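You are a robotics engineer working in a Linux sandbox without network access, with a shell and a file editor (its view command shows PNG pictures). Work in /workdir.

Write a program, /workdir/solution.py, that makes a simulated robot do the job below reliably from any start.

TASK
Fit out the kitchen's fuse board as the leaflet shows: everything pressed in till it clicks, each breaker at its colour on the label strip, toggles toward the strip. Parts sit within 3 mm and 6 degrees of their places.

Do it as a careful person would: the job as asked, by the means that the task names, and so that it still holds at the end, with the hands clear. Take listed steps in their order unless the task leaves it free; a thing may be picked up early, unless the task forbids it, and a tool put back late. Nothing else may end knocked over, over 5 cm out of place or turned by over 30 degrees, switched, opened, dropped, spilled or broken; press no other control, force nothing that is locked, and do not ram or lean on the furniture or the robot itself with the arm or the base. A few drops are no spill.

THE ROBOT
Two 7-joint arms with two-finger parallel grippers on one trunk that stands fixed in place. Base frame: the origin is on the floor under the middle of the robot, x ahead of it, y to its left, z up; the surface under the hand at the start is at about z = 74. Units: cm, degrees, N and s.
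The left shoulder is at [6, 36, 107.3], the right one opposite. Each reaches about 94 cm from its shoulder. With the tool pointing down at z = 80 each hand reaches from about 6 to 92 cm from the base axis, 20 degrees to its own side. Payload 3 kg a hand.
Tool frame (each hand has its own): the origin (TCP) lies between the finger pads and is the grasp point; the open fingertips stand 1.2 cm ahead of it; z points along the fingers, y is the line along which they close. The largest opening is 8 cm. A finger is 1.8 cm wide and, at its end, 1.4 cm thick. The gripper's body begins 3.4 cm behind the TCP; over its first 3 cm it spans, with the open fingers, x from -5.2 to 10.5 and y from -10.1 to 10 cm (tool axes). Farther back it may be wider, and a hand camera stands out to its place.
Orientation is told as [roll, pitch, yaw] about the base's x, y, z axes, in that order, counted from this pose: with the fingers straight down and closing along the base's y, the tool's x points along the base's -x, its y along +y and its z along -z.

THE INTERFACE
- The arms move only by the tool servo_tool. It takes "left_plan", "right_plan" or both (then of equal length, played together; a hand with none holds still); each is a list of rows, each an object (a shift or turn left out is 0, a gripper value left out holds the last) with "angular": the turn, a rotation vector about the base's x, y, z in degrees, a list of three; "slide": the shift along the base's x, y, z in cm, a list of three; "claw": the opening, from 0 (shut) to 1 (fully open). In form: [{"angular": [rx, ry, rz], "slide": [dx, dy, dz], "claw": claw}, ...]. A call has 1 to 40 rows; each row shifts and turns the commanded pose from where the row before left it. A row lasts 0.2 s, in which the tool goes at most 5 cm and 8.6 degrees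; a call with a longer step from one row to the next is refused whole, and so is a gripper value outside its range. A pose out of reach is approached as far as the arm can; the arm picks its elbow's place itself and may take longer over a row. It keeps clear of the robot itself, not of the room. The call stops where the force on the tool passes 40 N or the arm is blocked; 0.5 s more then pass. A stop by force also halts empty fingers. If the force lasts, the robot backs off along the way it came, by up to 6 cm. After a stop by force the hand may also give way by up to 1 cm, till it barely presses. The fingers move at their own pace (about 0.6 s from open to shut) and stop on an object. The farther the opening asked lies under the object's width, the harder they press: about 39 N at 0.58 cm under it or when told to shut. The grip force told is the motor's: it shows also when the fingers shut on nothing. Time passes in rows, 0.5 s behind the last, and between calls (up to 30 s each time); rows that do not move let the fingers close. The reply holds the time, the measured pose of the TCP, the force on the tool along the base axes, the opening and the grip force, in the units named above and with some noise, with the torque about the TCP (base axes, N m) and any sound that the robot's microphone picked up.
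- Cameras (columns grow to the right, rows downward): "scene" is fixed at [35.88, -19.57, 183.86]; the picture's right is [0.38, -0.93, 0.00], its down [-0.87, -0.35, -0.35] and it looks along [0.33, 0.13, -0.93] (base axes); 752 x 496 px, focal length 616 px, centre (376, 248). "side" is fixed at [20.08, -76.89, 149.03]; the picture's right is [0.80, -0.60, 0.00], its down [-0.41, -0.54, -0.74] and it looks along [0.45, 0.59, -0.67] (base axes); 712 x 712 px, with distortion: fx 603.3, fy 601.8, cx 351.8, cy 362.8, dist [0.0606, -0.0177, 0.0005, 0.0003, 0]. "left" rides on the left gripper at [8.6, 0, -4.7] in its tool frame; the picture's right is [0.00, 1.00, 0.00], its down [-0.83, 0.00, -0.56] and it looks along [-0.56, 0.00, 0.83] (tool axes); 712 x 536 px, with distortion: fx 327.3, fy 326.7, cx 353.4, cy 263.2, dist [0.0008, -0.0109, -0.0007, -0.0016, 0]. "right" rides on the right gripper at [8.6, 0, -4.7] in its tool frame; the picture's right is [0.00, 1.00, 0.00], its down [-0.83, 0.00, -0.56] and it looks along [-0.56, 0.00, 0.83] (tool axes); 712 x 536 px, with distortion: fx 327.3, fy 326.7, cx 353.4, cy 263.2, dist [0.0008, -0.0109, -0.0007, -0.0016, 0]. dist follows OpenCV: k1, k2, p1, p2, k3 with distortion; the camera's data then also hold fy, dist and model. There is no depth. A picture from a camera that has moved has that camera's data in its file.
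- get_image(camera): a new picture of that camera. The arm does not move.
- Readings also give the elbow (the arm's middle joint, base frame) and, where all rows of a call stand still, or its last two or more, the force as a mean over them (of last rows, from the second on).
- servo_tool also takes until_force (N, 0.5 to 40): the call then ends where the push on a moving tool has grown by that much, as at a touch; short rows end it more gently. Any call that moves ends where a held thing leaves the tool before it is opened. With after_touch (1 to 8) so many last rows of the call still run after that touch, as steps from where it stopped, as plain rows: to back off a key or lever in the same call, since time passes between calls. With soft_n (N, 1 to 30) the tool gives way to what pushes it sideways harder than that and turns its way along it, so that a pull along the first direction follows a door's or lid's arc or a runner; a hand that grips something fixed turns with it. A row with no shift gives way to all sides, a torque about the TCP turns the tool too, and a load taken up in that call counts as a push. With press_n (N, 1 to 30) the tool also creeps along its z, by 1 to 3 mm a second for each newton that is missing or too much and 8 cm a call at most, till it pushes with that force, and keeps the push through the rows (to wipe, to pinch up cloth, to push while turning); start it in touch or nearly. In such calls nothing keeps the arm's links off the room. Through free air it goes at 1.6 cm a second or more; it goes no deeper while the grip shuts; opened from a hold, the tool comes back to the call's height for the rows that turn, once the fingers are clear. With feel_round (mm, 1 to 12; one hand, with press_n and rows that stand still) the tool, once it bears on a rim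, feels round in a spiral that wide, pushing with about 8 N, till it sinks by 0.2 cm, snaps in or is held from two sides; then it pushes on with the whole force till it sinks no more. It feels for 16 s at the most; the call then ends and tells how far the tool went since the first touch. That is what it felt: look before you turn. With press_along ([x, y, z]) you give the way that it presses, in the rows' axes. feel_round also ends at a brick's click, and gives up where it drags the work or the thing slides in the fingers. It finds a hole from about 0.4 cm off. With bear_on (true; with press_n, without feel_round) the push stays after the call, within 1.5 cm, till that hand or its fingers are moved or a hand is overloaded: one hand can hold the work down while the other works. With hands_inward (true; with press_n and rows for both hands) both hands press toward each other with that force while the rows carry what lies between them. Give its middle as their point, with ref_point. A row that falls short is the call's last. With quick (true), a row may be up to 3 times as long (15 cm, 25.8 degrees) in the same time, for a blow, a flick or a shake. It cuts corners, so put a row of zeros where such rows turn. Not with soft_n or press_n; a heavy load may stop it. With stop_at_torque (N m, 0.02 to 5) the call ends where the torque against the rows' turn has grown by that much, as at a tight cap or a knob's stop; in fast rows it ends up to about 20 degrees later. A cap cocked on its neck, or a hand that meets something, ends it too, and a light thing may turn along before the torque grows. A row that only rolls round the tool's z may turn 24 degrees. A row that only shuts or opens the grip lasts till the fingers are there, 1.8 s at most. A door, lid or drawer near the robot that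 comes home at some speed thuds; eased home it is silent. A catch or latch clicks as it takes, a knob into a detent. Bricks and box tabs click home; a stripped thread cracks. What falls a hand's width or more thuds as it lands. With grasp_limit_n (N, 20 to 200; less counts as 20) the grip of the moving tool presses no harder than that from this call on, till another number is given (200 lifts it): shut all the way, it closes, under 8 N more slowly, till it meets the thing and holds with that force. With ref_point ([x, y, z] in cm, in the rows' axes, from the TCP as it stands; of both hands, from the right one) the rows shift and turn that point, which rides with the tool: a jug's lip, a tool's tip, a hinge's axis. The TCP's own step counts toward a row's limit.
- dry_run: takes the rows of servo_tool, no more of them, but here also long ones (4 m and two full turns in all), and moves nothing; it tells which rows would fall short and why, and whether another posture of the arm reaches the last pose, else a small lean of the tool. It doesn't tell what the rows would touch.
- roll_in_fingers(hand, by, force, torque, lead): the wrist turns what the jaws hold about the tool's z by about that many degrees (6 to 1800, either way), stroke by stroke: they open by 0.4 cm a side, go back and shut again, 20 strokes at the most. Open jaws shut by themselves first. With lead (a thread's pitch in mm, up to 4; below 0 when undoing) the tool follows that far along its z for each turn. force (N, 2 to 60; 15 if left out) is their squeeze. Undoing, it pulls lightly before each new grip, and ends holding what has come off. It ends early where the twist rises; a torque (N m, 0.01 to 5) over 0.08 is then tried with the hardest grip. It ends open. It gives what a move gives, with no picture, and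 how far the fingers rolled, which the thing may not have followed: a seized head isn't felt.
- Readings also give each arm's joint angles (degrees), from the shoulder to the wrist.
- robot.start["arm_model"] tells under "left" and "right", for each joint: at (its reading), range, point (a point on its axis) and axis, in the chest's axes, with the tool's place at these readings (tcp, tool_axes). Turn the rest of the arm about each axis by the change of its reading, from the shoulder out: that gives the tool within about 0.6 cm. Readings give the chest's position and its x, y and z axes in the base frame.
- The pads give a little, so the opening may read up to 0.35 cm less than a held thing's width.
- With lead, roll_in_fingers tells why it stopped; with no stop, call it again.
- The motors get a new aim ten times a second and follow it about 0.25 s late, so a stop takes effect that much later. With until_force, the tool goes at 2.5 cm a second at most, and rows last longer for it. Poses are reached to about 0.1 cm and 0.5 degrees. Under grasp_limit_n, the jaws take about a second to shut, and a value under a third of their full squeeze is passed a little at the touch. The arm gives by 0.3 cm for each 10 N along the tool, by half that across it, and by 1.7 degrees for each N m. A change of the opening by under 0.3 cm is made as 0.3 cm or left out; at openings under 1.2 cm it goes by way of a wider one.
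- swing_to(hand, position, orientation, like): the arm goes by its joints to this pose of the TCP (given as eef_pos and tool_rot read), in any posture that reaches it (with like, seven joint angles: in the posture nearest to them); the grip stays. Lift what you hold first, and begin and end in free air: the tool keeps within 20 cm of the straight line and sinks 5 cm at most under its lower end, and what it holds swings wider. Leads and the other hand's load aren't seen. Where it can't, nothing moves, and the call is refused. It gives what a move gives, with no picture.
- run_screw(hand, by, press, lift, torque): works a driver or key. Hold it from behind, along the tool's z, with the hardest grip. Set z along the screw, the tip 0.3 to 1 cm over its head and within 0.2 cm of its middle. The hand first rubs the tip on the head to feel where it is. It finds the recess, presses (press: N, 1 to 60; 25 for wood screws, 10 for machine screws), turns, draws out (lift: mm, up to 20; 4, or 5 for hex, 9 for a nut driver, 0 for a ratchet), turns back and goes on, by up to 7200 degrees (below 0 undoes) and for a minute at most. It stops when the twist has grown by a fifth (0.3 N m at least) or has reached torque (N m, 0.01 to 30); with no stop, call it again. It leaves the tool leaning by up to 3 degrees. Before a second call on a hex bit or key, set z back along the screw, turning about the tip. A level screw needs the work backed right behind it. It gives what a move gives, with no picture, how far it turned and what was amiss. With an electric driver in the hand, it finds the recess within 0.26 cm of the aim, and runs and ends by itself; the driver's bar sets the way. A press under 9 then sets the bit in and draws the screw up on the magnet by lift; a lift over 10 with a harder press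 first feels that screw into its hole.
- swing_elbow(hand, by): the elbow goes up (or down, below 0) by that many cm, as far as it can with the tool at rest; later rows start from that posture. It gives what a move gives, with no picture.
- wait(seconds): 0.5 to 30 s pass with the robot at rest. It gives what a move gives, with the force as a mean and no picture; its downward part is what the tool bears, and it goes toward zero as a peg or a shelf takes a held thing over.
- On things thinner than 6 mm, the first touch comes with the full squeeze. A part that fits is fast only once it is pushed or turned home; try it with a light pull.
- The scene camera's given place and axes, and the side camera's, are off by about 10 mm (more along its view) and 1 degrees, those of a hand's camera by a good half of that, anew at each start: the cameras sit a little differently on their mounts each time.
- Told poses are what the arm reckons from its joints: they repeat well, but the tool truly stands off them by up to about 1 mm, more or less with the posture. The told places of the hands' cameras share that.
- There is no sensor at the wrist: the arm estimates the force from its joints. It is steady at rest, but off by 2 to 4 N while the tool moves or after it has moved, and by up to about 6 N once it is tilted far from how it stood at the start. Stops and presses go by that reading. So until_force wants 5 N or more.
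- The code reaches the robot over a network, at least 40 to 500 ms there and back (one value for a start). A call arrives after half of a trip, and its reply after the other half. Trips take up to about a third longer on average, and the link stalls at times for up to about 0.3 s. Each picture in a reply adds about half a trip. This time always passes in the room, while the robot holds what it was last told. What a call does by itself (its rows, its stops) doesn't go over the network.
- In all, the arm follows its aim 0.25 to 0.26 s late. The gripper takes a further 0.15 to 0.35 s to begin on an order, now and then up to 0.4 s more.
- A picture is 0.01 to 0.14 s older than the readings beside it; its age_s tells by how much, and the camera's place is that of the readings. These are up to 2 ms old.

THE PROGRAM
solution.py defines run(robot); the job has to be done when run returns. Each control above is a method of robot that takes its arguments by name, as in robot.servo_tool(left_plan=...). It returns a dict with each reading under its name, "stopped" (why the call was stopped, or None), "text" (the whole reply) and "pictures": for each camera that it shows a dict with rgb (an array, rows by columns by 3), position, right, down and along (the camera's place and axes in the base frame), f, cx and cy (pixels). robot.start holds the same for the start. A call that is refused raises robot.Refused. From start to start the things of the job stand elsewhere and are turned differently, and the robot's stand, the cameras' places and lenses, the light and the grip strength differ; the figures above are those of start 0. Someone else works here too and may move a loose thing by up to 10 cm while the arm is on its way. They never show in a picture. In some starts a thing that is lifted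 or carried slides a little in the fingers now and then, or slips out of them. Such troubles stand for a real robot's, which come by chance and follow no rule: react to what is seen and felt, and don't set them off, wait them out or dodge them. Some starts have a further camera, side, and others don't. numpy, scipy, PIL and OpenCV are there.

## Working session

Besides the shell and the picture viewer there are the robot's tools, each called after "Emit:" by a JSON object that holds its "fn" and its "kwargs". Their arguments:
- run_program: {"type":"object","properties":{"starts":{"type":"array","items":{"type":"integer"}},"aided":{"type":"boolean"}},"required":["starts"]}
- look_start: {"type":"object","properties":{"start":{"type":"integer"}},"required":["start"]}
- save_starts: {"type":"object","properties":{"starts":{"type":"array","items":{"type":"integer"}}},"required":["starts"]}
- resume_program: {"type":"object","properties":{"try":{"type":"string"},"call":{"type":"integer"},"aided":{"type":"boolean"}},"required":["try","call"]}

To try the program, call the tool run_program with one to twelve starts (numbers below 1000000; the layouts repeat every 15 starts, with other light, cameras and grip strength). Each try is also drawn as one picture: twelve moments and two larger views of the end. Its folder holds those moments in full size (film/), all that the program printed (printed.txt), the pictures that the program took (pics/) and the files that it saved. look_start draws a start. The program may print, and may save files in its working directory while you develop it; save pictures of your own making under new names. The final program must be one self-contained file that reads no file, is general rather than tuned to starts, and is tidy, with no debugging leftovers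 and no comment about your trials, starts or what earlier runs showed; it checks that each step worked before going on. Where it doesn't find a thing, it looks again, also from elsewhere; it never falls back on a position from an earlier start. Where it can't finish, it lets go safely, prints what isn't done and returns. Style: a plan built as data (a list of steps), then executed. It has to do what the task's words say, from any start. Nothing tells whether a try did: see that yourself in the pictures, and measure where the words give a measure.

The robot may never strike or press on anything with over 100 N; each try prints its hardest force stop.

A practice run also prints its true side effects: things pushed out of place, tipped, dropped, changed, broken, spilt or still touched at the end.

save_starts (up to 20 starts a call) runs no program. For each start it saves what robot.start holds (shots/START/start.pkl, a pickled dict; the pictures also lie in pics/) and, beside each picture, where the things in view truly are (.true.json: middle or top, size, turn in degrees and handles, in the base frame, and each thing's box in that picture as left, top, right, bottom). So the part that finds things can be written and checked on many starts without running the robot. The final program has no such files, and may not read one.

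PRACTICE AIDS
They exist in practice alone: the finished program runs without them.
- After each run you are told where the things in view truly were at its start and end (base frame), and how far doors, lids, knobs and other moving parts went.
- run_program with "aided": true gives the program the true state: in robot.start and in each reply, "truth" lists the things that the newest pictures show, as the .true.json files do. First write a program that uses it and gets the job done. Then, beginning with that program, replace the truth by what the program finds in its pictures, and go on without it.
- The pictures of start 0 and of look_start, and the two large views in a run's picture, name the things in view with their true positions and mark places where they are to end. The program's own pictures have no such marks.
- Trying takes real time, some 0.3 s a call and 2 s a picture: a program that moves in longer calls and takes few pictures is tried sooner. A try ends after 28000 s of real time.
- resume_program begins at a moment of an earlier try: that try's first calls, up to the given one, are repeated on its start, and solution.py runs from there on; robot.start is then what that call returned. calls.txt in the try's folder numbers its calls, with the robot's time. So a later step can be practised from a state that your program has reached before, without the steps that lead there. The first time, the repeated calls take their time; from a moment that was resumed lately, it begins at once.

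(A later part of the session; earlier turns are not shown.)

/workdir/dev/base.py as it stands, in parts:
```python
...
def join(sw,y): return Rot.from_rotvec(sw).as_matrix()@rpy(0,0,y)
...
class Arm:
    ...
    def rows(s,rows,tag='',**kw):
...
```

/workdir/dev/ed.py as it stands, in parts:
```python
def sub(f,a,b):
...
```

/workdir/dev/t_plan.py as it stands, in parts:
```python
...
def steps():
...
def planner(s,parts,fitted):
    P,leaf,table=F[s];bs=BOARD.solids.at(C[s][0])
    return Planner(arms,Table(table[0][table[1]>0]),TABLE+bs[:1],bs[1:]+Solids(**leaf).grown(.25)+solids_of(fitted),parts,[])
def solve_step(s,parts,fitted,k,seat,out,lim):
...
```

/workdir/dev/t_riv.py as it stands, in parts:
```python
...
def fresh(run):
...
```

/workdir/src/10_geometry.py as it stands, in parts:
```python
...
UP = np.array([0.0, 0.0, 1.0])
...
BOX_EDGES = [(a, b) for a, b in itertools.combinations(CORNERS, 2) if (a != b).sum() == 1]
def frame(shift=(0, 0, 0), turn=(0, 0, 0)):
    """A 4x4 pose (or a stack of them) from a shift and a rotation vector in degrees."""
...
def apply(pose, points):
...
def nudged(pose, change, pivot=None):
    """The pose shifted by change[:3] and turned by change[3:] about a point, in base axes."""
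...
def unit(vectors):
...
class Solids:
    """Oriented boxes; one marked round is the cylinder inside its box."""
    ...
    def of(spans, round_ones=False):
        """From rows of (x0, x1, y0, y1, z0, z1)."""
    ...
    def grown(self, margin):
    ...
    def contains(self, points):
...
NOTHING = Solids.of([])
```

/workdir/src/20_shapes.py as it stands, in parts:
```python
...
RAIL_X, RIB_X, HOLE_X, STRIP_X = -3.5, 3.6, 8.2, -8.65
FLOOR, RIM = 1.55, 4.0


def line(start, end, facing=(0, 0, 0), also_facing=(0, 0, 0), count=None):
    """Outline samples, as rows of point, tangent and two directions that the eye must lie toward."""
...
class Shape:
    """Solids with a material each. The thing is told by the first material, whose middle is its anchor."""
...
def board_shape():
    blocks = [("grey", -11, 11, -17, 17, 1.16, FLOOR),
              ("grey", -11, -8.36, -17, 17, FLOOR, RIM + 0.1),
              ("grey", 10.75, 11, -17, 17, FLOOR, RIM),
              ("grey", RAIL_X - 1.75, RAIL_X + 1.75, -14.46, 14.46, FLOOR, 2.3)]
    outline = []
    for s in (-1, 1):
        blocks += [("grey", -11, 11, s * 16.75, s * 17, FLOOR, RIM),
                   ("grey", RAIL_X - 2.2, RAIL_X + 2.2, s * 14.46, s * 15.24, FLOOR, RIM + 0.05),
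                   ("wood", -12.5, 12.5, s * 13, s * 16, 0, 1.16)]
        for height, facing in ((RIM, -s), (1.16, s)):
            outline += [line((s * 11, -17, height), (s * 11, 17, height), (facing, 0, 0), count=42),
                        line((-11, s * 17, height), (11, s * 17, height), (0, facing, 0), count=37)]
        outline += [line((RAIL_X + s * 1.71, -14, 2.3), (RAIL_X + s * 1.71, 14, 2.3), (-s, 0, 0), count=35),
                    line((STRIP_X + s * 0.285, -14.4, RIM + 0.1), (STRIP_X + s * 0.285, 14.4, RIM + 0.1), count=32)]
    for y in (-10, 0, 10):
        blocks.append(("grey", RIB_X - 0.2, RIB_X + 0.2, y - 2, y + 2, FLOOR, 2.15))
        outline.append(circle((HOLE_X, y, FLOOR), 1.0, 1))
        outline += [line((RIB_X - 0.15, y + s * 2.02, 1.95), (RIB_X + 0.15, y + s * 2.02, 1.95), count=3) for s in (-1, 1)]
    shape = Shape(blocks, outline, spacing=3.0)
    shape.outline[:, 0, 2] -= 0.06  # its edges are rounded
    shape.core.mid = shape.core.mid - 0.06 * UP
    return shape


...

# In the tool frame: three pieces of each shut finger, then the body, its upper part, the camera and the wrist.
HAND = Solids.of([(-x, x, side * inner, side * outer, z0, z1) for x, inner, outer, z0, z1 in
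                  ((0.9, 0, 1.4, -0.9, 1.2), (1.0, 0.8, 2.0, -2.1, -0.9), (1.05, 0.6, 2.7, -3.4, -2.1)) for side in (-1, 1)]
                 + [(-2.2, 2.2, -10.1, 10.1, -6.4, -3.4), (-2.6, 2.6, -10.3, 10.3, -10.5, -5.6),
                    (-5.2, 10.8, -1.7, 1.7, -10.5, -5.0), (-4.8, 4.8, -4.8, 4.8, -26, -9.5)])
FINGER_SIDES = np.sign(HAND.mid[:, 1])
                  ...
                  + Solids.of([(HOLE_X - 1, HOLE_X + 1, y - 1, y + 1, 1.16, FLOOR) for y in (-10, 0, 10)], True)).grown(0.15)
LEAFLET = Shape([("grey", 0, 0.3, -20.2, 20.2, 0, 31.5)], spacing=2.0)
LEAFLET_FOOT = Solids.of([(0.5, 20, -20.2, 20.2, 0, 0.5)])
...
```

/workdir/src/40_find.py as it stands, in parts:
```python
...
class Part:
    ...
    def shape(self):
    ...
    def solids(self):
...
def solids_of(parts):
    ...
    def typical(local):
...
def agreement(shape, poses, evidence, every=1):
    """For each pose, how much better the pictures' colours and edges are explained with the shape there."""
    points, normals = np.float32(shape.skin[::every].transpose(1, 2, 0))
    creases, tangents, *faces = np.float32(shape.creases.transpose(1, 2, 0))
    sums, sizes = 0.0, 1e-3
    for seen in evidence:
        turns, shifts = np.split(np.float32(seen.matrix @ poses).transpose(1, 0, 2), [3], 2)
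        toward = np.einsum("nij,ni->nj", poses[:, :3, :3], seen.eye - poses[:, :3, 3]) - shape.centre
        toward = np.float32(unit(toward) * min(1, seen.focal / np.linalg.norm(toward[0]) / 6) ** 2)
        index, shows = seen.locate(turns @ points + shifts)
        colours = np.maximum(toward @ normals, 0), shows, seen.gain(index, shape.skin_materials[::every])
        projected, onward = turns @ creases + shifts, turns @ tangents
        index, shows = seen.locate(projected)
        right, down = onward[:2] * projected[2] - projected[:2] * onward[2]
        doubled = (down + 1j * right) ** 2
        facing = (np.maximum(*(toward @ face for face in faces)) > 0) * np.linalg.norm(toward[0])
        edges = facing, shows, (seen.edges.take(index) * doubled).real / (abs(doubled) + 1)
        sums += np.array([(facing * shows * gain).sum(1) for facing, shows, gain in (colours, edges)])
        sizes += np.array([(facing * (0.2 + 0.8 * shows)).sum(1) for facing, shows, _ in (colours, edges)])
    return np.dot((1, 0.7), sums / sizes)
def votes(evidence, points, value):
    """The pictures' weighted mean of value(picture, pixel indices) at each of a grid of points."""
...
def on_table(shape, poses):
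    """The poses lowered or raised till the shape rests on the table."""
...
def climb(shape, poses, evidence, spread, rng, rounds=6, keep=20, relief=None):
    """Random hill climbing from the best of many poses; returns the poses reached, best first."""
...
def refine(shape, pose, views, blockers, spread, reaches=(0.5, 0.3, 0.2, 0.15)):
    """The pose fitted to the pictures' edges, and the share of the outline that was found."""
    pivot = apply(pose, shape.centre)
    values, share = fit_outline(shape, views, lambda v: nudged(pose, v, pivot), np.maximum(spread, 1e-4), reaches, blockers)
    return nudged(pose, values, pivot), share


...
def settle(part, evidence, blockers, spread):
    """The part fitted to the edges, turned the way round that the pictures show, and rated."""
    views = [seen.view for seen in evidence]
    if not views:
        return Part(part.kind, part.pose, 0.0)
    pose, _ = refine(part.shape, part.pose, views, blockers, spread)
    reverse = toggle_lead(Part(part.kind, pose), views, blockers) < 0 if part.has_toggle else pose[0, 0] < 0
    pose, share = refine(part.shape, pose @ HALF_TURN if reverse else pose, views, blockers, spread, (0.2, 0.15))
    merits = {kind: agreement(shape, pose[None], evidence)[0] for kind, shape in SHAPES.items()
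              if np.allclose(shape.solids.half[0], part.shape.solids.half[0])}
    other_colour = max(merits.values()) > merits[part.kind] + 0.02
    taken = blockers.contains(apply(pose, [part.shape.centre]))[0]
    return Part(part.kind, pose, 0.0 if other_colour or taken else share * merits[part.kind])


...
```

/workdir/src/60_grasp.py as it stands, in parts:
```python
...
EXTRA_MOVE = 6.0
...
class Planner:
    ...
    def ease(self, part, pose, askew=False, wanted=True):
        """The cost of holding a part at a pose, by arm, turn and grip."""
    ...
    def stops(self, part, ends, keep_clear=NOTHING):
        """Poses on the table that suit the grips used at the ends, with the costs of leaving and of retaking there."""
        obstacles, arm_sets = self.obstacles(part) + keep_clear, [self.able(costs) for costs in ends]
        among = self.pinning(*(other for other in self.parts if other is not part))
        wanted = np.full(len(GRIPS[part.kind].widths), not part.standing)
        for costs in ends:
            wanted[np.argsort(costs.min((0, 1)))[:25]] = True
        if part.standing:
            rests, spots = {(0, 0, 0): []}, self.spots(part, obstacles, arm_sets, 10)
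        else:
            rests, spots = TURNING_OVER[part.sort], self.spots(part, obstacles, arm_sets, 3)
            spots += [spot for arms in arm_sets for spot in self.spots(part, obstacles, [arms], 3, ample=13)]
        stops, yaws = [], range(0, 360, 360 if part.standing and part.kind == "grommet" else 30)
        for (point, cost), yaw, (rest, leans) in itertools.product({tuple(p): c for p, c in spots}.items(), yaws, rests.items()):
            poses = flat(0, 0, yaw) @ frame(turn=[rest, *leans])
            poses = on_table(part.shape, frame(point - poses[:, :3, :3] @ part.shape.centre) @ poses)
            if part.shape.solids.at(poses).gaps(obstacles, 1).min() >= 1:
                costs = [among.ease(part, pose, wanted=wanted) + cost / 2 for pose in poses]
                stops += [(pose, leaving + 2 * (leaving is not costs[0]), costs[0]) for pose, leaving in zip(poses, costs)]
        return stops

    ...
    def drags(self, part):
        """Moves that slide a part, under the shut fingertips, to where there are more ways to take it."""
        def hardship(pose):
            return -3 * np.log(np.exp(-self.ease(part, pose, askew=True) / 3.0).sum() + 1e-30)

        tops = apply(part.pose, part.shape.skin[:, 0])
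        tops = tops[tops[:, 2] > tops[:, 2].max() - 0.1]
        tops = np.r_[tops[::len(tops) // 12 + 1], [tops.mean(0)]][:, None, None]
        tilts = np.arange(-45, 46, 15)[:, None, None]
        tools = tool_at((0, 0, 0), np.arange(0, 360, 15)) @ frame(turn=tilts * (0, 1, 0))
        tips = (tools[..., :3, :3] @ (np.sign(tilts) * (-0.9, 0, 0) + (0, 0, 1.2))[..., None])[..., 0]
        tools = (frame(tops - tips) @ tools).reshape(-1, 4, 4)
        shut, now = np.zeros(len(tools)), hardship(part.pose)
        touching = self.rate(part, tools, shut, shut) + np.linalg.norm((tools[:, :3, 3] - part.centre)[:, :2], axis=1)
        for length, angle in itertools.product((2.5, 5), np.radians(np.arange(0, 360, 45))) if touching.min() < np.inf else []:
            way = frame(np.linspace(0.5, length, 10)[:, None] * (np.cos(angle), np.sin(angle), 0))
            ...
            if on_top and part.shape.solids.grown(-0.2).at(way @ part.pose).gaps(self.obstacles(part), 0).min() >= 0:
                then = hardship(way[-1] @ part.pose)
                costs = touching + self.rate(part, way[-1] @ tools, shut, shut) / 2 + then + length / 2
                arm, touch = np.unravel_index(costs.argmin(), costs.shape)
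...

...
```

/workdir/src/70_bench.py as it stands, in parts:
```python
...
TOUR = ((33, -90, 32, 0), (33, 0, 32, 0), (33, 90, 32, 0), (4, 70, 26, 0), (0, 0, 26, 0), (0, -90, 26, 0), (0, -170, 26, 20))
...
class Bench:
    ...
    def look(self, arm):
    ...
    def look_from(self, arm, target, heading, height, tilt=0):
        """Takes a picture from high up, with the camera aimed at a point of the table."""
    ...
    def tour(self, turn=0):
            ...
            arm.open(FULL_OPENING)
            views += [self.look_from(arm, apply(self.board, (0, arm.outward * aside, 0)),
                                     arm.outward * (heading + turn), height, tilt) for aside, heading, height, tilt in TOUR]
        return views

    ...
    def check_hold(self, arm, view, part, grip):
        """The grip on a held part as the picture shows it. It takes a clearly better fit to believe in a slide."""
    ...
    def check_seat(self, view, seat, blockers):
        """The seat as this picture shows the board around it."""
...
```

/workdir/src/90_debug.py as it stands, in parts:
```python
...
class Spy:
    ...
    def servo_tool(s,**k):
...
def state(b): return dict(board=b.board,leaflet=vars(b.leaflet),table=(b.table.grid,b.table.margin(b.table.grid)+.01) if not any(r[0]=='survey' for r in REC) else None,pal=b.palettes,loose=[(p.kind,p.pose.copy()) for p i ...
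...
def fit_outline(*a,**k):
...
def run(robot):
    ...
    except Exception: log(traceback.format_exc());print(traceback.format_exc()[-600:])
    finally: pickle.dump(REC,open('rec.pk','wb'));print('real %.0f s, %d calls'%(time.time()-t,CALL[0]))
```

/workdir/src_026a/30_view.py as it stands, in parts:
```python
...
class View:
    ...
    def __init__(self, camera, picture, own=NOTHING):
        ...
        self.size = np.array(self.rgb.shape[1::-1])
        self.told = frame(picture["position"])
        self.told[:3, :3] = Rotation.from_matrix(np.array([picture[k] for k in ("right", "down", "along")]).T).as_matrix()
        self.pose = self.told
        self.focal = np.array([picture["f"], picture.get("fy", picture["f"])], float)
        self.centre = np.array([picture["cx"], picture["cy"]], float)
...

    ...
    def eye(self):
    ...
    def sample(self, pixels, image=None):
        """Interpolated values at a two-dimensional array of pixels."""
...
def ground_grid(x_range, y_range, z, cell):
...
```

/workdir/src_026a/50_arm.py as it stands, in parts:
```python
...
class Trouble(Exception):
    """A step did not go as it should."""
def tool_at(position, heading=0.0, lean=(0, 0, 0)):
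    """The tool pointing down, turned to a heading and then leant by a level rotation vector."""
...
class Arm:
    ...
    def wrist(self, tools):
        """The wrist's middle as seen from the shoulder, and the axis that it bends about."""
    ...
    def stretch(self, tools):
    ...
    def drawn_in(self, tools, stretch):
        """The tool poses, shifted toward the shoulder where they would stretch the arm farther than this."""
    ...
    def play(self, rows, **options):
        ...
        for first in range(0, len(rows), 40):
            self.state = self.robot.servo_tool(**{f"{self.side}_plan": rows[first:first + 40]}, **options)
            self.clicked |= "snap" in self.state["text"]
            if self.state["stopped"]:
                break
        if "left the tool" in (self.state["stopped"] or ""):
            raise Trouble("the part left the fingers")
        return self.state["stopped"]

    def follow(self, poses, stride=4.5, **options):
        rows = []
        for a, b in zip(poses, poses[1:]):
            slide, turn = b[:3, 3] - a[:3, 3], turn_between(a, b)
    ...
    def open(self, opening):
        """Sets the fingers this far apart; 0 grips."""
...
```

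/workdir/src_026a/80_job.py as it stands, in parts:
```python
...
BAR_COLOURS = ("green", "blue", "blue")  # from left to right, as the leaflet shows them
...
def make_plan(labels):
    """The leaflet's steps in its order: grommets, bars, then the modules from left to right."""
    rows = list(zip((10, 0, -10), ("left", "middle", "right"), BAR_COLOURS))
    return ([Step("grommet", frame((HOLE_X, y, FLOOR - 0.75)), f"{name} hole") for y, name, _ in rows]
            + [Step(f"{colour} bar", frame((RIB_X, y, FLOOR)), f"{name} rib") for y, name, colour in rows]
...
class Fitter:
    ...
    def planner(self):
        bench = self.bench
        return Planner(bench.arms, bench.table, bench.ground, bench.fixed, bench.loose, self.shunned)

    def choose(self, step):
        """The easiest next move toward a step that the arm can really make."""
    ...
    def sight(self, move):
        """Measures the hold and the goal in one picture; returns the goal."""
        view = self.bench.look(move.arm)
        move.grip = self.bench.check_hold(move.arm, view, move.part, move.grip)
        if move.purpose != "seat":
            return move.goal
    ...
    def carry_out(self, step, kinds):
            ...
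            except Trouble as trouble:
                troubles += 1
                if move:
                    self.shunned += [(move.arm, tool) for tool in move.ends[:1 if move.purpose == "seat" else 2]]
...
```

View /workdir/v/a.png

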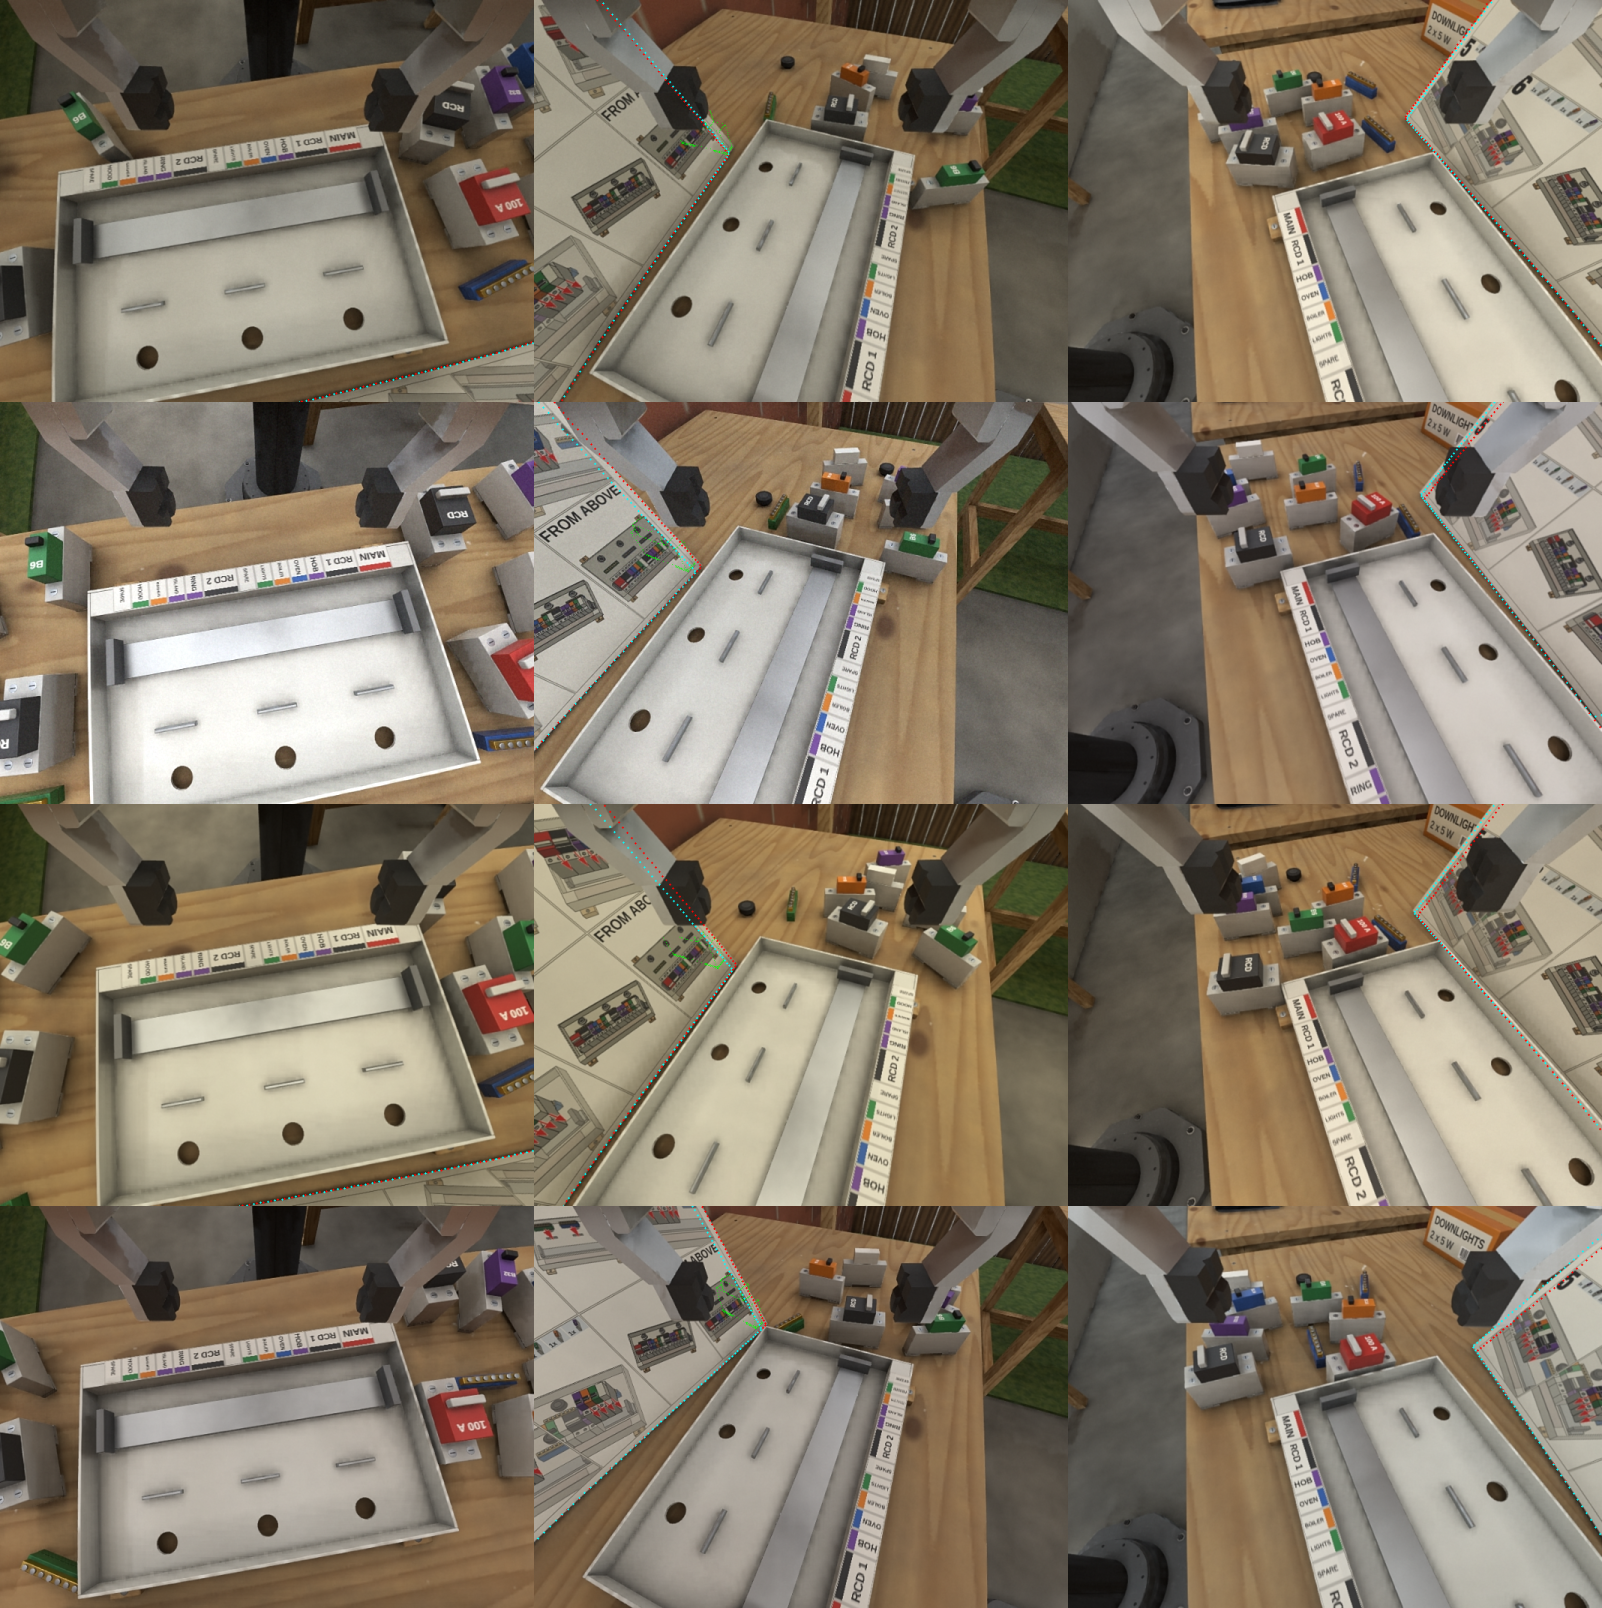

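```bash
cd /workdir; export OMP_NUM_THREADS=1; cat > dev/t_lw.py <<'E'
NORIV=1
exec(open('/workdir/dev/t_riv.py').read())
for run in sys.argv[1:]:
    b,V=fresh(run);L=b.leaflet
    pose=np.eye(4);pose[:3,:3]=L.axes[0];pose[:3,3]=L.mid[0]-L.axes[0]@np.array((.15,0,15.75))
    out=[]
    for w in (20.2,20.5,20.8,21.0,21.3):
        S=Shape([("grey",0,.3,-w,w,0,31.5)],spacing=2.0)
        p,sh=refine(S,pose,V,NOTHING,(1,1,.1,.5,.5,2),(2,1.5,1,.6,.4))
        out.append('%.1f:%.2f(%.1f,%.1f)'%(w,sh,*p[:2,3]))
    print(run,' '.join(out),flush=True)
E
python3 dev/t_lw.py 024_start17 024_start44 024_start64 025_start77 025_start78 025_start80
```

```text
024_start17 20.2:0.74(95.4,-8.5) 20.5:0.80(95.2,-9.1) 20.8:0.77(95.2,-8.9) 21.0:0.86(95.3,-8.7) 21.3:0.79(95.4,-8.4)
024_start44 20.2:0.77(95.1,-4.8) 20.5:0.78(94.8,-5.2) 20.8:0.73(94.9,-5.0) 21.0:0.82(95.0,-4.8) 21.3:0.74(95.1,-4.5)
024_start64 20.2:0.64(89.7,-8.5) 20.5:0.76(89.7,-8.6) 20.8:0.69(89.7,-8.9) 21.0:0.78(89.7,-9.1) 21.3:0.71(89.8,-9.4)
025_start77 20.2:0.70(94.9,-9.4) 20.5:0.72(95.1,-9.1) 20.8:0.70(95.1,-8.8) 21.0:0.75(95.2,-8.7) 21.3:0.69(95.3,-8.4)
025_start78 20.2:0.69(93.4,-5.1) 20.5:0.78(93.5,-5.3) 20.8:0.70(93.4,-5.7) 21.0:0.85(93.4,-5.8) 21.3:0.71(93.5,-5.5)
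025_start80 20.2:0.72(94.2,-19.1) 20.5:0.83(94.2,-19.3) 20.8:0.74(94.3,-19.8) 21.0:0.85(94.2,-19.7) 21.3:0.75(94.3,-20.0)
```

```bash
cd /workdir; export OMP_NUM_THREADS=1; sed -i 's/-20.2, 20.2/-21, 21/g' src/20_shapes.py; grep -n "LEAFLET" src/20_shapes.py
(python3 dev/t_first2.py 024_start17 024_start44 024_start56 024_start59 024_start64 024_start65 024_start69 024_start70 024_start71 024_start72 > v/f1.txt 2>&1 &
python3 dev/t_first2.py 025_start76 025_start77 025_start78 025_start79 025_start80 025_start81 025_start82 025_start83 020_start61 020_start63 > v/f2.txt 2>&1; wait); cat v/f1.txt v/f2.txt
```

```text
159:LEAFLET = Shape([("grey", 0, 0.3, -21, 21, 0, 31.5)], spacing=2.0)
160:LEAFLET_FOOT = Solids.of([(0.5, 20, -21, 21, 0, 0.5)])
161:LEAFLET_LEAN = frame(turn=(0, 28, 0))
{'red module': (110, 407), 'black module': (110, 407), 'purple module': (90, 272), 'blue module': (90, 272), 'orange module': (90, 272), 'green module': (90, 272), 'white module': (82, 266), 'green bar': (60, 184), 'blue bar': (60, 184), 'grommet': (48, 99)}
024_start17 [] [] leaf 1.60 [('bluu', np.float64(0.61)), ('puru', np.float64(0.65)), ('blub', np.float64(0.69))] max 1.43 false [(np.float64(0.01), 'whiu')] t12
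024_start44 [] [] leaf 1.60 [('puru', np.float64(0.6)), ('bluu', np.float64(0.74)), ('orau', np.float64(0.75))] max 1.28 false [(0.0, 'whiu')] t12
Traceback (most recent call last):
  File "/workdir/dev/t_first2.py", line 5, in <module>
    t=time.time();b,V=fresh(run);L=state_of(run,0).leaflet if '76' not in run else b.leaflet;slow=[];f=b.find_anyhow;b.find_anyhow=lambda k,e:slow.append(k) or f(k,e)
                                   ~~~~~~~~^^^^^^^
  File "<string>", line 4, in state_of
  File "<string>", line 41, in load_run
FileNotFoundError: [Errno 2] No such file or directory: '/workdir/runs/024_start56/rec.pk'
{'red module': (110, 407), 'black module': (110, 407), 'purple module': (90, 272), 'blue module': (90, 272), 'orange module': (90, 272), 'green module': (90, 272), 'white module': (82, 266), 'green bar': (60, 184), 'blue bar': (60, 184), 'grommet': (48, 99)}
025_start76 [] [] leaf 0.00 [('puru', np.float64(0.53)), ('bluu', np.float64(0.6)), ('orau', np.float64(0.74))] max 1.26 false [(np.float64(0.12), 'greb'), (np.float64(0.05), 'grom')] t13
025_start77 [] [] leaf 1.56 [('bluu', np.float64(0.61)), ('puru', np.float64(0.64)), ('blub', np.float64(0.67))] max 1.46 false [(np.float64(0.0), 'whiu'), (0.0, 'grom')] t13
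025_start78 [] [] leaf 1.00 [('puru', np.float64(0.6)), ('bluu', np.float64(0.64)), ('blub', np.float64(0.67))] max 1.08 false [(0.0, 'whiu'), (0.0, 'grom')] t13
025_start79 [] [] leaf 1.63 [('bluu', np.float64(0.63)), ('puru', np.float64(0.64)), ('orau', np.float64(0.69))] max 1.17 false [(0.0, 'grom')] t12
025_start80 [] [] leaf 1.54 [('blub', np.float64(0.51)), ('puru', np.float64(0.58)), ('puru', np.float64(0.61))] max 1.50 false [(0.0, 'grom'), (np.float64(-0.04), 'whiu')] t13
025_start81 [] [] leaf 1.65 [('bluu', np.float64(0.49)), ('puru', np.float64(0.52)), ('greb', np.float64(0.6))] max 1.05 false [(np.float64(0.03), 'whiu'), (0.0, 'grom')] t14
025_start82 [] [] leaf 1.49 [('puru', np.float64(0.6)), ('blub', np.float64(0.65)), ('blau', np.float64(0.74))] max 1.24 false [(np.float64(0.0), 'whiu')] t12
025_start83 [] [] leaf 1.42 [('blub', np.float64(0.59)), ('bluu', np.float64(0.6)), ('orau', np.float64(0.64))] max 1.30 false [(0.0, 'puru'), (0.0, 'grom')] t13
020_start61 [] [] leaf 1.62 [('puru', np.float64(0.52)), ('orau', np.float64(0.68)), ('orau', np.float64(0.75))] max 1.22 false [(np.float64(0.09), 'grom'), (0.0, 'whiu')] t13
020_start63 [] [] leaf 1.50 [('puru', np.float64(0.62)), ('puru', np.float64(0.64)), ('orau', np.float64(0.64))] max 1.24 false [(np.float64(0.02), 'whiu'), (0.0, 'grom')] t13
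```

```bash
cd /workdir; export OMP_NUM_THREADS=1; sed -i 's/Solids(\*\*leaf).grown(.25)/Solids(**leaf).grown(np.array((.25,1.05,.25)))/' dev/t_plan.py
(python3 dev/t_plan.py 30 31 32 33 34 35 36 37 > v/f1.txt 2>&1 &
python3 dev/t_plan.py 38 39 40 41 42 43 44 > v/f2.txt 2>&1; wait); cat v/f1.txt v/f2.txt | grep -E "moves|NONE|drag|Error"
```

```text
30 moves 26 t 8.3
31 moves 25 t 8.0
32 moves 27 t 9.6
33 moves 26 t 8.4
34 moves 27 t 8.2
35 moves 28 t 9.3
36 moves 26 t 8.4
37 moves 25 t 7.1
38 moves 26 t 9.6
39 moves 27 t 10.8
40 moves 26 t 10.6
41 moves 25 t 7.8
42 moves 26 t 8.0
43 moves 24 t 5.6
44 moves 25 t 7.4
  green bar: r (94,-37) w0.0/0.0 o1.3 30/180/71.1 -> drag[ 90. -41.] up0 30/180/67.9 c63.1
```

```bash
cd /workdir; awk 'length>120{print FILENAME":"FNR": "length}' src/[0-8]*.py | wc -l; awk 'length>120{print FILENAME":"FNR": "$0}' src/[0-8]*.py; which black pycodestyle flake8; python3 -m pyflakes --version
```

```text
31
src/20_shapes.py:67:         edges = np.concatenate(outline or [line(mid + a * half, mid + b * half) for mid, half, _ in each for a, b in BOX_EDGES])
src/20_shapes.py:71:         self.creases = creases[~self.solids.contains(creases[:, 0] + beside) & ~self.solids.contains(creases[:, 0] - beside)]
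src/20_shapes.py:127:         outline += [line((RIB_X - 0.15, y + s * 2.02, 1.95), (RIB_X + 0.15, y + s * 2.02, 1.95), count=3) for s in (-1, 1)]
src/20_shapes.py:138:     middle, travel = (np.broadcast_to(a, tools.shape[:-2]).ravel() for a in (opening + closing_to, opening - closing_to))
src/20_shapes.py:146:                   ((0.9, 0, 1.4, -0.9, 1.2), (1.0, 0.8, 2.0, -2.1, -0.9), (1.05, 0.6, 2.7, -3.4, -2.1)) for side in (-1, 1)]
src/20_shapes.py:158:                   + Solids.of([(HOLE_X - 1, HOLE_X + 1, y - 1, y + 1, 1.16, FLOOR) for y in (-10, 0, 10)], True)).grown(0.15)
src/30_view.py:12:         self.told[:3, :3] = Rotation.from_matrix(np.array([picture[k] for k in ("right", "down", "along")]).T).as_matrix()
src/40_find.py:65:         return np.median(np.concatenate([view.sample(pixels[None])[0] for view, pixels in zip(views, seen) if len(pixels)]), 0)
src/40_find.py:67:     return typical(ground_grid((0, 7), (-14, 14), FLOOR + 0.05, 0.5)), typical(ground_grid((-17, 15), (-45, 45), 0, 1.0))
src/40_find.py:185:     upright = nudged(pose, (0, 0, 0, *unit(lean) * np.degrees(np.arcsin(np.linalg.norm(lean)))), apply(pose, shape.centre))
src/40_find.py:201:         cells = np.clip((points[..., :2] - self.corner) / self.cell + 0.5, 0, np.array(self.heights.shape) - 1).astype(int)
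src/40_find.py:215:         trials = nudged(poses[:, None], changes, (poses[:, :3, :3] @ shape.centre + poses[:, :3, 3])[:, None]).reshape(-1, 4, 4)
src/40_find.py:218:         poses = trials[24 * np.arange(len(poses)) + merit.argmax(1)][np.argsort(-merit.max(1))][:max(4, len(poses) * 3 // 4)]
src/40_find.py:225:     values, share = fit_outline(shape, views, lambda v: nudged(pose, v, pivot), np.maximum(spread, 1e-4), reaches, blockers)
src/40_find.py:253:     pose, _ = refine(LEAFLET, pose, [seen.view for seen in evidence], NOTHING, (1, 1, 0.1, 0.5, 0.5, 2), (2, 1.5, 1, 0.6, 0.4))
src/40_find.py:307:     poses = frame(turn=rng.normal(size=(800, 3)) * lean) @ frame(turn=rng.uniform(-180, 180, (800, 1)) * UP) @ frame(turn=rest)
src/40_find.py:325:         part = settle(Part(kind, climb(shape, poses, near, spread, rng, 6 + 3 * leaning, 8, relief)[0]), near, blockers, spread / 2)
src/50_arm.py:104:             poses.append(self.drawn_in(tool_at(steps[:, :3], steps[:, 3], steps[:, 4:]), max(70.5, *self.stretch(ends))))
src/60_grasp.py:55:             found += [(tool, width, cost) for tool, gap in zip(tools, gaps) if gap[:6].min() > 0.1 and gap[6:].min() > 0.4]
src/60_grasp.py:166:         costs = (ample - room) ** 2 / 16 + np.maximum(ample - margin, 0) ** 2 / 8 + np.linalg.norm(points - part.centre, axis=1) / 25
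src/60_grasp.py:188:         for (point, cost), yaw, (rest, leans) in itertools.product({tuple(p): c for p, c in spots}.items(), yaws, rests.items()):
src/60_grasp.py:193:                 stops += [(pose, leaving + 2 * (leaving is not costs[0]), costs[0]) for pose, leaving in zip(poses, costs)]
src/60_grasp.py:223:             goals[1:] = [(pose, leaving + (retaking.min(1) + onward).min() + EXTRA_MOVE) for pose, leaving, retaking in stops]
src/60_grasp.py:240:         for length, angle in itertools.product((2.5, 5), np.radians(np.arange(0, 360, 45))) if touching.min() < np.inf else []:
src/60_grasp.py:249:                     yield Move("drag", self.arms[arm], part, way[-1] @ part.pose, costs.min() + 10 * EXTRA_MOVE, grip, grip)
src/70_bench.py:5: TOUR = ((33, -90, 32, 0), (33, 0, 32, 0), (33, 90, 32, 0), (4, 70, 26, 0), (0, 0, 26, 0), (0, -90, 26, 0), (0, -170, 26, 20))
src/70_bench.py:74:                                      arm.outward * (heading + turn), height, tilt) for aside, heading, height, tilt in TOUR]
src/70_bench.py:221:             pose, share = refine(part.shape, frame(shift) @ part.pose, [view], blockers, spread, (0.5, 0.35, 0.25, 0.15, 0.15))
src/70_bench.py:233:             start = nudged(np.linalg.inv(grip), (*((shift, 0, 0) - drop * tool[2, :3] * (1, 0, 1)), 0, swing, 0), np.zeros(3))
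src/80_job.py:90:         return self.bench.check_seat(view, move.goal, (solids_of(self.bench.fitted + self.bench.loose) + held).grown(0.2))
src/80_job.py:200:         print(f"Stopped: {trouble}. Not fitted:", "; ".join(f"{s.kind} at {s.place}" for s in plan) if plan else "everything")which: no black in (/usr/local/sbin:/usr/local/bin:/usr/sbin:/usr/bin:/sbin:/bin)
which: no pycodestyle in (/usr/local/sbin:/usr/local/bin:/usr/sbin:/usr/bin:/sbin:/bin)
which: no flake8 in (/usr/local/sbin:/usr/local/bin:/usr/sbin:/usr/bin:/sbin:/bin)
python3.13: No module named pyflakes
```

```bash
cd /workdir; cp -r src src_026b; cat > dev/e30.py <<'E'
exec(open('/workdir/dev/ed.py').read())
f='src/20_shapes.py'
sub(f,'''        edges = np.concatenate(outline or [line(mid + a * half, mid + b * half) for mid, half, _ in each for a, b in BOX_EDGES])
''','''        outline = outline or [line(mid + a * half, mid + b * half) for mid, half, _ in each for a, b in BOX_EDGES]
        edges = np.concatenate(outline)
''')
sub(f,'''        self.creases = creases[~self.solids.contains(creases[:, 0] + beside) & ~self.solids.contains(creases[:, 0] - beside)]
''','''        buried = self.solids.contains(creases[:, 0] + beside) | self.solids.contains(creases[:, 0] - beside)
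        self.creases = creases[~buried]
''')
sub(f,'''        outline += [line((RIB_X - 0.15, y + s * 2.02, 1.95), (RIB_X + 0.15, y + s * 2.02, 1.95), count=3) for s in (-1, 1)]
''','''        outline += [line((RIB_X - 0.15, end, 1.95), (RIB_X + 0.15, end, 1.95), count=3) for end in (y - 2.02, y + 2.02)]
''')
sub(f,'''    middle, travel = (np.broadcast_to(a, tools.shape[:-2]).ravel() for a in (opening + closing_to, opening - closing_to))
''','''    middle, travel = (np.broadcast_to(opening + sign * closing_to, tools.shape[:-2]).ravel() for sign in (1, -1))
''')
sub(f,'''# In the tool frame: three pieces of each shut finger, then the body, its upper part, the camera and the wrist.
HAND = Solids.of([(-x, x, side * inner, side * outer, z0, z1) for x, inner, outer, z0, z1 in
                  ((0.9, 0, 1.4, -0.9, 1.2), (1.0, 0.8, 2.0, -2.1, -0.9), (1.05, 0.6, 2.7, -3.4, -2.1)) for side in (-1, 1)]
''','''# In the tool frame: three pieces of each shut finger, then the body, its upper part, the camera and the wrist.
FINGER = ((0.9, 0, 1.4, -0.9, 1.2), (1.0, 0.8, 2.0, -2.1, -0.9), (1.05, 0.6, 2.7, -3.4, -2.1))
HAND = Solids.of([(-x, x, side * inner, side * outer, z0, z1) for x, inner, outer, z0, z1 in FINGER for side in (-1, 1)]
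''')
sub(f,'''                  + Solids.of([(HOLE_X - 1, HOLE_X + 1, y - 1, y + 1, 1.16, FLOOR) for y in (-10, 0, 10)], True)).grown(0.15)
''','''                  + Solids.of([(HOLE_X - 1, HOLE_X + 1, y - 1, y + 1, 1.16, FLOOR) for y in ROW_YS], True)).grown(0.15)
''')
sub(f,'''    for y in (-10, 0, 10):
''','''    for y in ROW_YS:
''')
sub(f,'''FLOOR, RIM = 1.55, 4.0
''','''ROW_YS = (10, 0, -10)  # of the holes and of the ribs, from left to right
FLOOR, RIM = 1.55, 4.0
''')
f='src/30_view.py'
sub(f,'''        self.told = frame(picture["position"])
        self.told[:3, :3] = Rotation.from_matrix(np.array([picture[k] for k in ("right", "down", "along")]).T).as_matrix()
        self.pose = self.told
''','''        axes = np.array([picture["right"], picture["down"], picture["along"]]).T
        self.pose = self.told = frame(picture["position"], Rotation.from_matrix(axes).as_rotvec(degrees=True))
''')
f='src/40_find.py'
sub(f,'''        return np.median(np.concatenate([view.sample(pixels[None])[0] for view, pixels in zip(views, seen) if len(pixels)]), 0)

    return typical(ground_grid((0, 7), (-14, 14), FLOOR + 0.05, 0.5)), typical(ground_grid((-17, 15), (-45, 45), 0, 1.0))
''','''        colours = [view.sample(pixels[None])[0] for view, pixels in zip(views, seen) if len(pixels)]
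        return np.median(np.concatenate(colours), 0)

    return typical(ground_grid((0, 7), (-14, 14), FLOOR + 0.05, 0.5)), typical(ground_grid((-17, 15), (-45, 45), 0, 1))
''')
sub(f,'''    sums, sizes = 0.0, 1e-3
''','''    sums, sizes = np.zeros((2, len(poses))), 1e-3
''')
sub(f,'''    upright = nudged(pose, (0, 0, 0, *unit(lean) * np.degrees(np.arcsin(np.linalg.norm(lean)))), apply(pose, shape.centre))
    return on_table(shape, upright[None])[0]
''','''    turn = unit(lean) * np.degrees(np.arcsin(np.linalg.norm(lean)))
    return on_table(shape, nudged(pose, (0, 0, 0, *turn), apply(pose, shape.centre))[None])[0]
''')
sub(f,'''        cells = np.clip((points[..., :2] - self.corner) / self.cell + 0.5, 0, np.array(self.heights.shape) - 1).astype(int)
''','''        cells = (points[..., :2] - self.corner) / self.cell + 0.5
        cells = np.clip(cells, 0, np.array(self.heights.shape) - 1).astype(int)
''')
sub(f,'''        trials = nudged(poses[:, None], changes, (poses[:, :3, :3] @ shape.centre + poses[:, :3, 3])[:, None]).reshape(-1, 4, 4)
''','''        centres = poses[:, :3, :3] @ shape.centre + poses[:, :3, 3]
        trials = nudged(poses[:, None], changes, centres[:, None]).reshape(-1, 4, 4)
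''')
sub(f,'''        poses = trials[24 * np.arange(len(poses)) + merit.argmax(1)][np.argsort(-merit.max(1))][:max(4, len(poses) * 3 // 4)]
''','''        best = trials[24 * np.arange(len(poses)) + merit.argmax(1)]
        poses = best[np.argsort(-merit.max(1))][:max(4, len(poses) * 3 // 4)]
''')
sub(f,'''    pivot = apply(pose, shape.centre)
    values, share = fit_outline(shape, views, lambda v: nudged(pose, v, pivot), np.maximum(spread, 1e-4), reaches, blockers)
''','''    pivot, spread = apply(pose, shape.centre), np.maximum(spread, 1e-4)
    values, share = fit_outline(shape, views, lambda v: nudged(pose, v, pivot), spread, reaches, blockers)
''')
sub(f,'''    pose, _ = refine(LEAFLET, pose, [seen.view for seen in evidence], NOTHING, (1, 1, 0.1, 0.5, 0.5, 2), (2, 1.5, 1, 0.6, 0.4))
''','''    views = [seen.view for seen in evidence]
    pose, _ = refine(LEAFLET, pose, views, NOTHING, (1, 1, 0.1, 0.5, 0.5, 2), (2, 1.5, 1, 0.6, 0.4))
''')
sub(f,'''    poses = frame(turn=rng.normal(size=(800, 3)) * lean) @ frame(turn=rng.uniform(-180, 180, (800, 1)) * UP) @ frame(turn=rest)
''','''    leans, yaws = rng.normal(size=(800, 3)) * lean, rng.uniform(-180, 180, (800, 1)) * UP
    poses = frame(turn=leans) @ frame(turn=yaws) @ frame(turn=rest)
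''')
sub(f,'''        part = settle(Part(kind, climb(shape, poses, near, spread, rng, 6 + 3 * leaning, 8, relief)[0]), near, blockers, spread / 2)
''','''        poses = climb(shape, poses, near, spread, rng, 6 + 3 * leaning, 8, relief)
        part = settle(Part(kind, poses[0]), near, blockers, spread / 2)
''')
sub(f,'''    return np.dot((1, 0.7), sums / sizes)
def votes''' if False else '''    return np.dot((1, 0.7), sums / sizes)
''','''    return np.dot((1, 0.7), sums / sizes)
''')
f='src/50_arm.py'
sub(f,'''            poses.append(self.drawn_in(tool_at(steps[:, :3], steps[:, 3], steps[:, 4:]), max(70.5, *self.stretch(ends))))
''','''            tools = tool_at(steps[:, :3], steps[:, 3], steps[:, 4:])
            poses.append(self.drawn_in(tools, max(70.5, *self.stretch(ends))))
''')
sub(f,'''            self.state = self.robot.servo_tool(**{f"{self.side}_plan": rows[first:first + 40]}, **options)
            self.clicked |= "snap" in self.state["text"]
            if self.state["stopped"]:
                break
        if "left the tool" in (self.state["stopped"] or ""):
            raise Trouble("the part left the fingers")
''','''            try:
                self.state = self.robot.servo_tool(**{f"{self.side}_plan": rows[first:first + 40]}, **options)
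            except self.robot.Refused as refusal:
                raise Trouble(f"a move was refused ({refusal})") from refusal
            if "snap" in self.state["text"]:
                self.clicked = True
            elif "left the tool" in (self.state["stopped"] or ""):
                raise Trouble("the part left the fingers")
            if self.state["stopped"]:
                break
''')
f='src/60_grasp.py'
sub(f,'''            found += [(tool, width, cost) for tool, gap in zip(tools, gaps) if gap[:6].min() > 0.1 and gap[6:].min() > 0.4]
''','''            clear = (gaps > np.where(FINGER_SIDES, 0.1, 0.4)).all(1)
            found += [(tool, width, cost) for tool in tools[clear]]
''')
sub(f,'''        costs = (ample - room) ** 2 / 16 + np.maximum(ample - margin, 0) ** 2 / 8 + np.linalg.norm(points - part.centre, axis=1) / 25
''','''        distance = np.linalg.norm(points - part.centre, axis=1)
        costs = (ample - room) ** 2 / 16 + np.maximum(ample - margin, 0) ** 2 / 8 + distance / 25
''')
sub(f,'''        for (point, cost), yaw, (rest, leans) in itertools.product({tuple(p): c for p, c in spots}.items(), yaws, rests.items()):
''','''        distinct = {tuple(point): cost for point, cost in spots}
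        for (point, cost), yaw, (rest, leans) in itertools.product(distinct.items(), yaws, rests.items()):
''')
sub(f,'''                costs = [among.ease(part, pose, wanted=wanted) + cost / 2 for pose in poses]
                stops += [(pose, leaving + 2 * (leaving is not costs[0]), costs[0]) for pose, leaving in zip(poses, costs)]
''','''                resting, *leaning = (among.ease(part, pose, wanted=wanted) + cost / 2 for pose in poses)
                stops.append((poses[0], resting, resting))
                stops += [(pose, leaving + 2, resting) for pose, leaving in zip(poses[1:], leaning)]
''')
sub(f,'''            goals[1:] = [(pose, leaving + (retaking.min(1) + onward).min() + EXTRA_MOVE) for pose, leaving, retaking in stops]
''','''            goals[1:] = [(pose, leaving + (retaking.min(1) + onward).min() + EXTRA_MOVE)
                         for pose, leaving, retaking in stops]
''')
sub(f,'''        for length, angle in itertools.product((2.5, 5), np.radians(np.arange(0, 360, 45))) if touching.min() < np.inf else []:
''','''        if touching.min() == np.inf:
            return
        for length, angle in itertools.product((2.5, 5), np.radians(np.arange(0, 360, 45))):
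''')
sub(f,'''                then = hardship(way[-1] @ part.pose)
''','''                goal = way[-1] @ part.pose
                then = hardship(goal)
''')
sub(f,'''part, way[-1] @ part.pose, costs.min() + 10''','''part, goal, costs.min() + 10''')
f='src/70_bench.py'
sub(f,'''TOUR = ((33, -90, 32, 0), (33, 0, 32, 0), (33, 90, 32, 0), (4, 70, 26, 0), (0, 0, 26, 0), (0, -90, 26, 0), (0, -170, 26, 20))
''','''TOUR = ((33, -90, 32, 0), (33, 0, 32, 0), (33, 90, 32, 0),
        (4, 70, 26, 0), (0, 0, 26, 0), (0, -90, 26, 0), (0, -170, 26, 20))
''')
sub(f,'''            views += [self.look_from(arm, apply(self.board, (0, arm.outward * aside, 0)),
                                     arm.outward * (heading + turn), height, tilt) for aside, heading, height, tilt in TOUR]
''','''            for aside, heading, height, tilt in TOUR:
                target = apply(self.board, (0, arm.outward * aside, 0))
                views.append(self.look_from(arm, target, arm.outward * (heading + turn), height, tilt))
''')
sub(f,'''            pose, share = refine(part.shape, frame(shift) @ part.pose, [view], blockers, spread, (0.5, 0.35, 0.25, 0.15, 0.15))
''','''            start = frame(shift) @ part.pose
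            pose, share = refine(part.shape, start, [view], blockers, spread, (0.5, 0.35, 0.25, 0.15, 0.15))
''')
sub(f,'''            start = nudged(np.linalg.inv(grip), (*((shift, 0, 0) - drop * tool[2, :3] * (1, 0, 1)), 0, swing, 0), np.zeros(3))
            values, share = fit_outline(part.shape, [view], lambda v: tool @ nudged(start, v, np.zeros(3)),
                                        (0.25, 0.05, 0.25, 0.7, 3, 0.7), reaches)
            held = nudged(start, values, np.zeros(3))
''','''            start = frame((shift, 0, 0) - drop * tool[2, :3] * (1, 0, 1), (0, swing, 0)) @ np.linalg.inv(grip)
            values, share = fit_outline(part.shape, [view], lambda v: tool @ frame(v[:3], v[3:]) @ start,
                                        (0.25, 0.05, 0.25, 0.7, 3, 0.7), reaches)
            held = frame(values[:3], values[3:]) @ start
''')
f='src/80_job.py'
sub(f,'''    rows = list(zip((10, 0, -10), ("left", "middle", "right"), BAR_COLOURS))
''','''    rows = list(zip(ROW_YS, ("left", "middle", "right"), BAR_COLOURS))
''')
sub(f,'''        view = self.bench.look(move.arm)
        move.grip = self.bench.check_hold(move.arm, view, move.part, move.grip)
''','''        bench = self.bench
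        view = bench.look(move.arm)
        move.grip = bench.check_hold(move.arm, view, move.part, move.grip)
''')
sub(f,'''        return self.bench.check_seat(view, move.goal, (solids_of(self.bench.fitted + self.bench.loose) + held).grown(0.2))
''','''        return bench.check_seat(view, move.goal, (solids_of(bench.fitted + bench.loose) + held).grown(0.2))
''')
sub(f,'''                troubles += 1
''','''                troubles += 1 if move else 3
''')
sub(f,'''        print(f"Stopped: {trouble}. Not fitted:", "; ".join(f"{s.kind} at {s.place}" for s in plan) if plan else "everything")
''','''        undone = "; ".join(f"{step.kind} at {step.place}" for step in plan) if plan else "everything"
        print(f"Stopped: {trouble}. Not fitted: {undone}.")
''')
f='src/90_debug.py'
sub(f,'''print('real %.0f s, %d calls'%(time.time()-t,CALL[0]))''','''print('real %.0f s, %d calls, %d MB'%(time.time()-t,CALL[0],__import__('resource').getrusage(0).ru_maxrss/1024))''')
E
python3 dev/e30.py; awk 'length>120{print FILENAME":"FNR": "$0}' src/[0-8]*.py; grep -n -A3 "sums / sizes" src/40_find.py; ./build.sh; export OMP_NUM_THREADS=1; python3 dev/t_first2.py 025_start77 | tail -1; python3 dev/t_plan.py 30 44
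```

```text
163:    return np.dot((1, 0.7), sums / sizes)
164-def votes(evidence, points, value):
165-    """The pictures' weighted mean of value(picture, pixel indices) at each of a grid of points."""
166-    total, weights = 0.0, 0.15
1857 solution.py
025_start77 [] [] leaf 1.56 [('bluu', np.float64(0.61)), ('puru', np.float64(0.64)), ('blub', np.float64(0.67))] max 1.46 false [(np.float64(0.0), 'whiu'), (0.0, 'grom')] t12
30 moves 26 t 8.2
  blue bar: l (88,12) w7.0/8.0 o0.1 30/-167/70.8 -> park[ 59. -12.] up0 30/-195/57.0 c21.6
44 moves 25 t 7.9
  green bar: r (94,-37) w0.0/0.0 o1.3 30/180/71.1 -> drag[ 90. -41.] up0 30/180/67.9 c63.1
  blue bar: l (84,5) w1.4/3.8 o1.1 30/-59/70.6 -> park[ 59. -16.] up0 30/-30/60.5 c20.7
```

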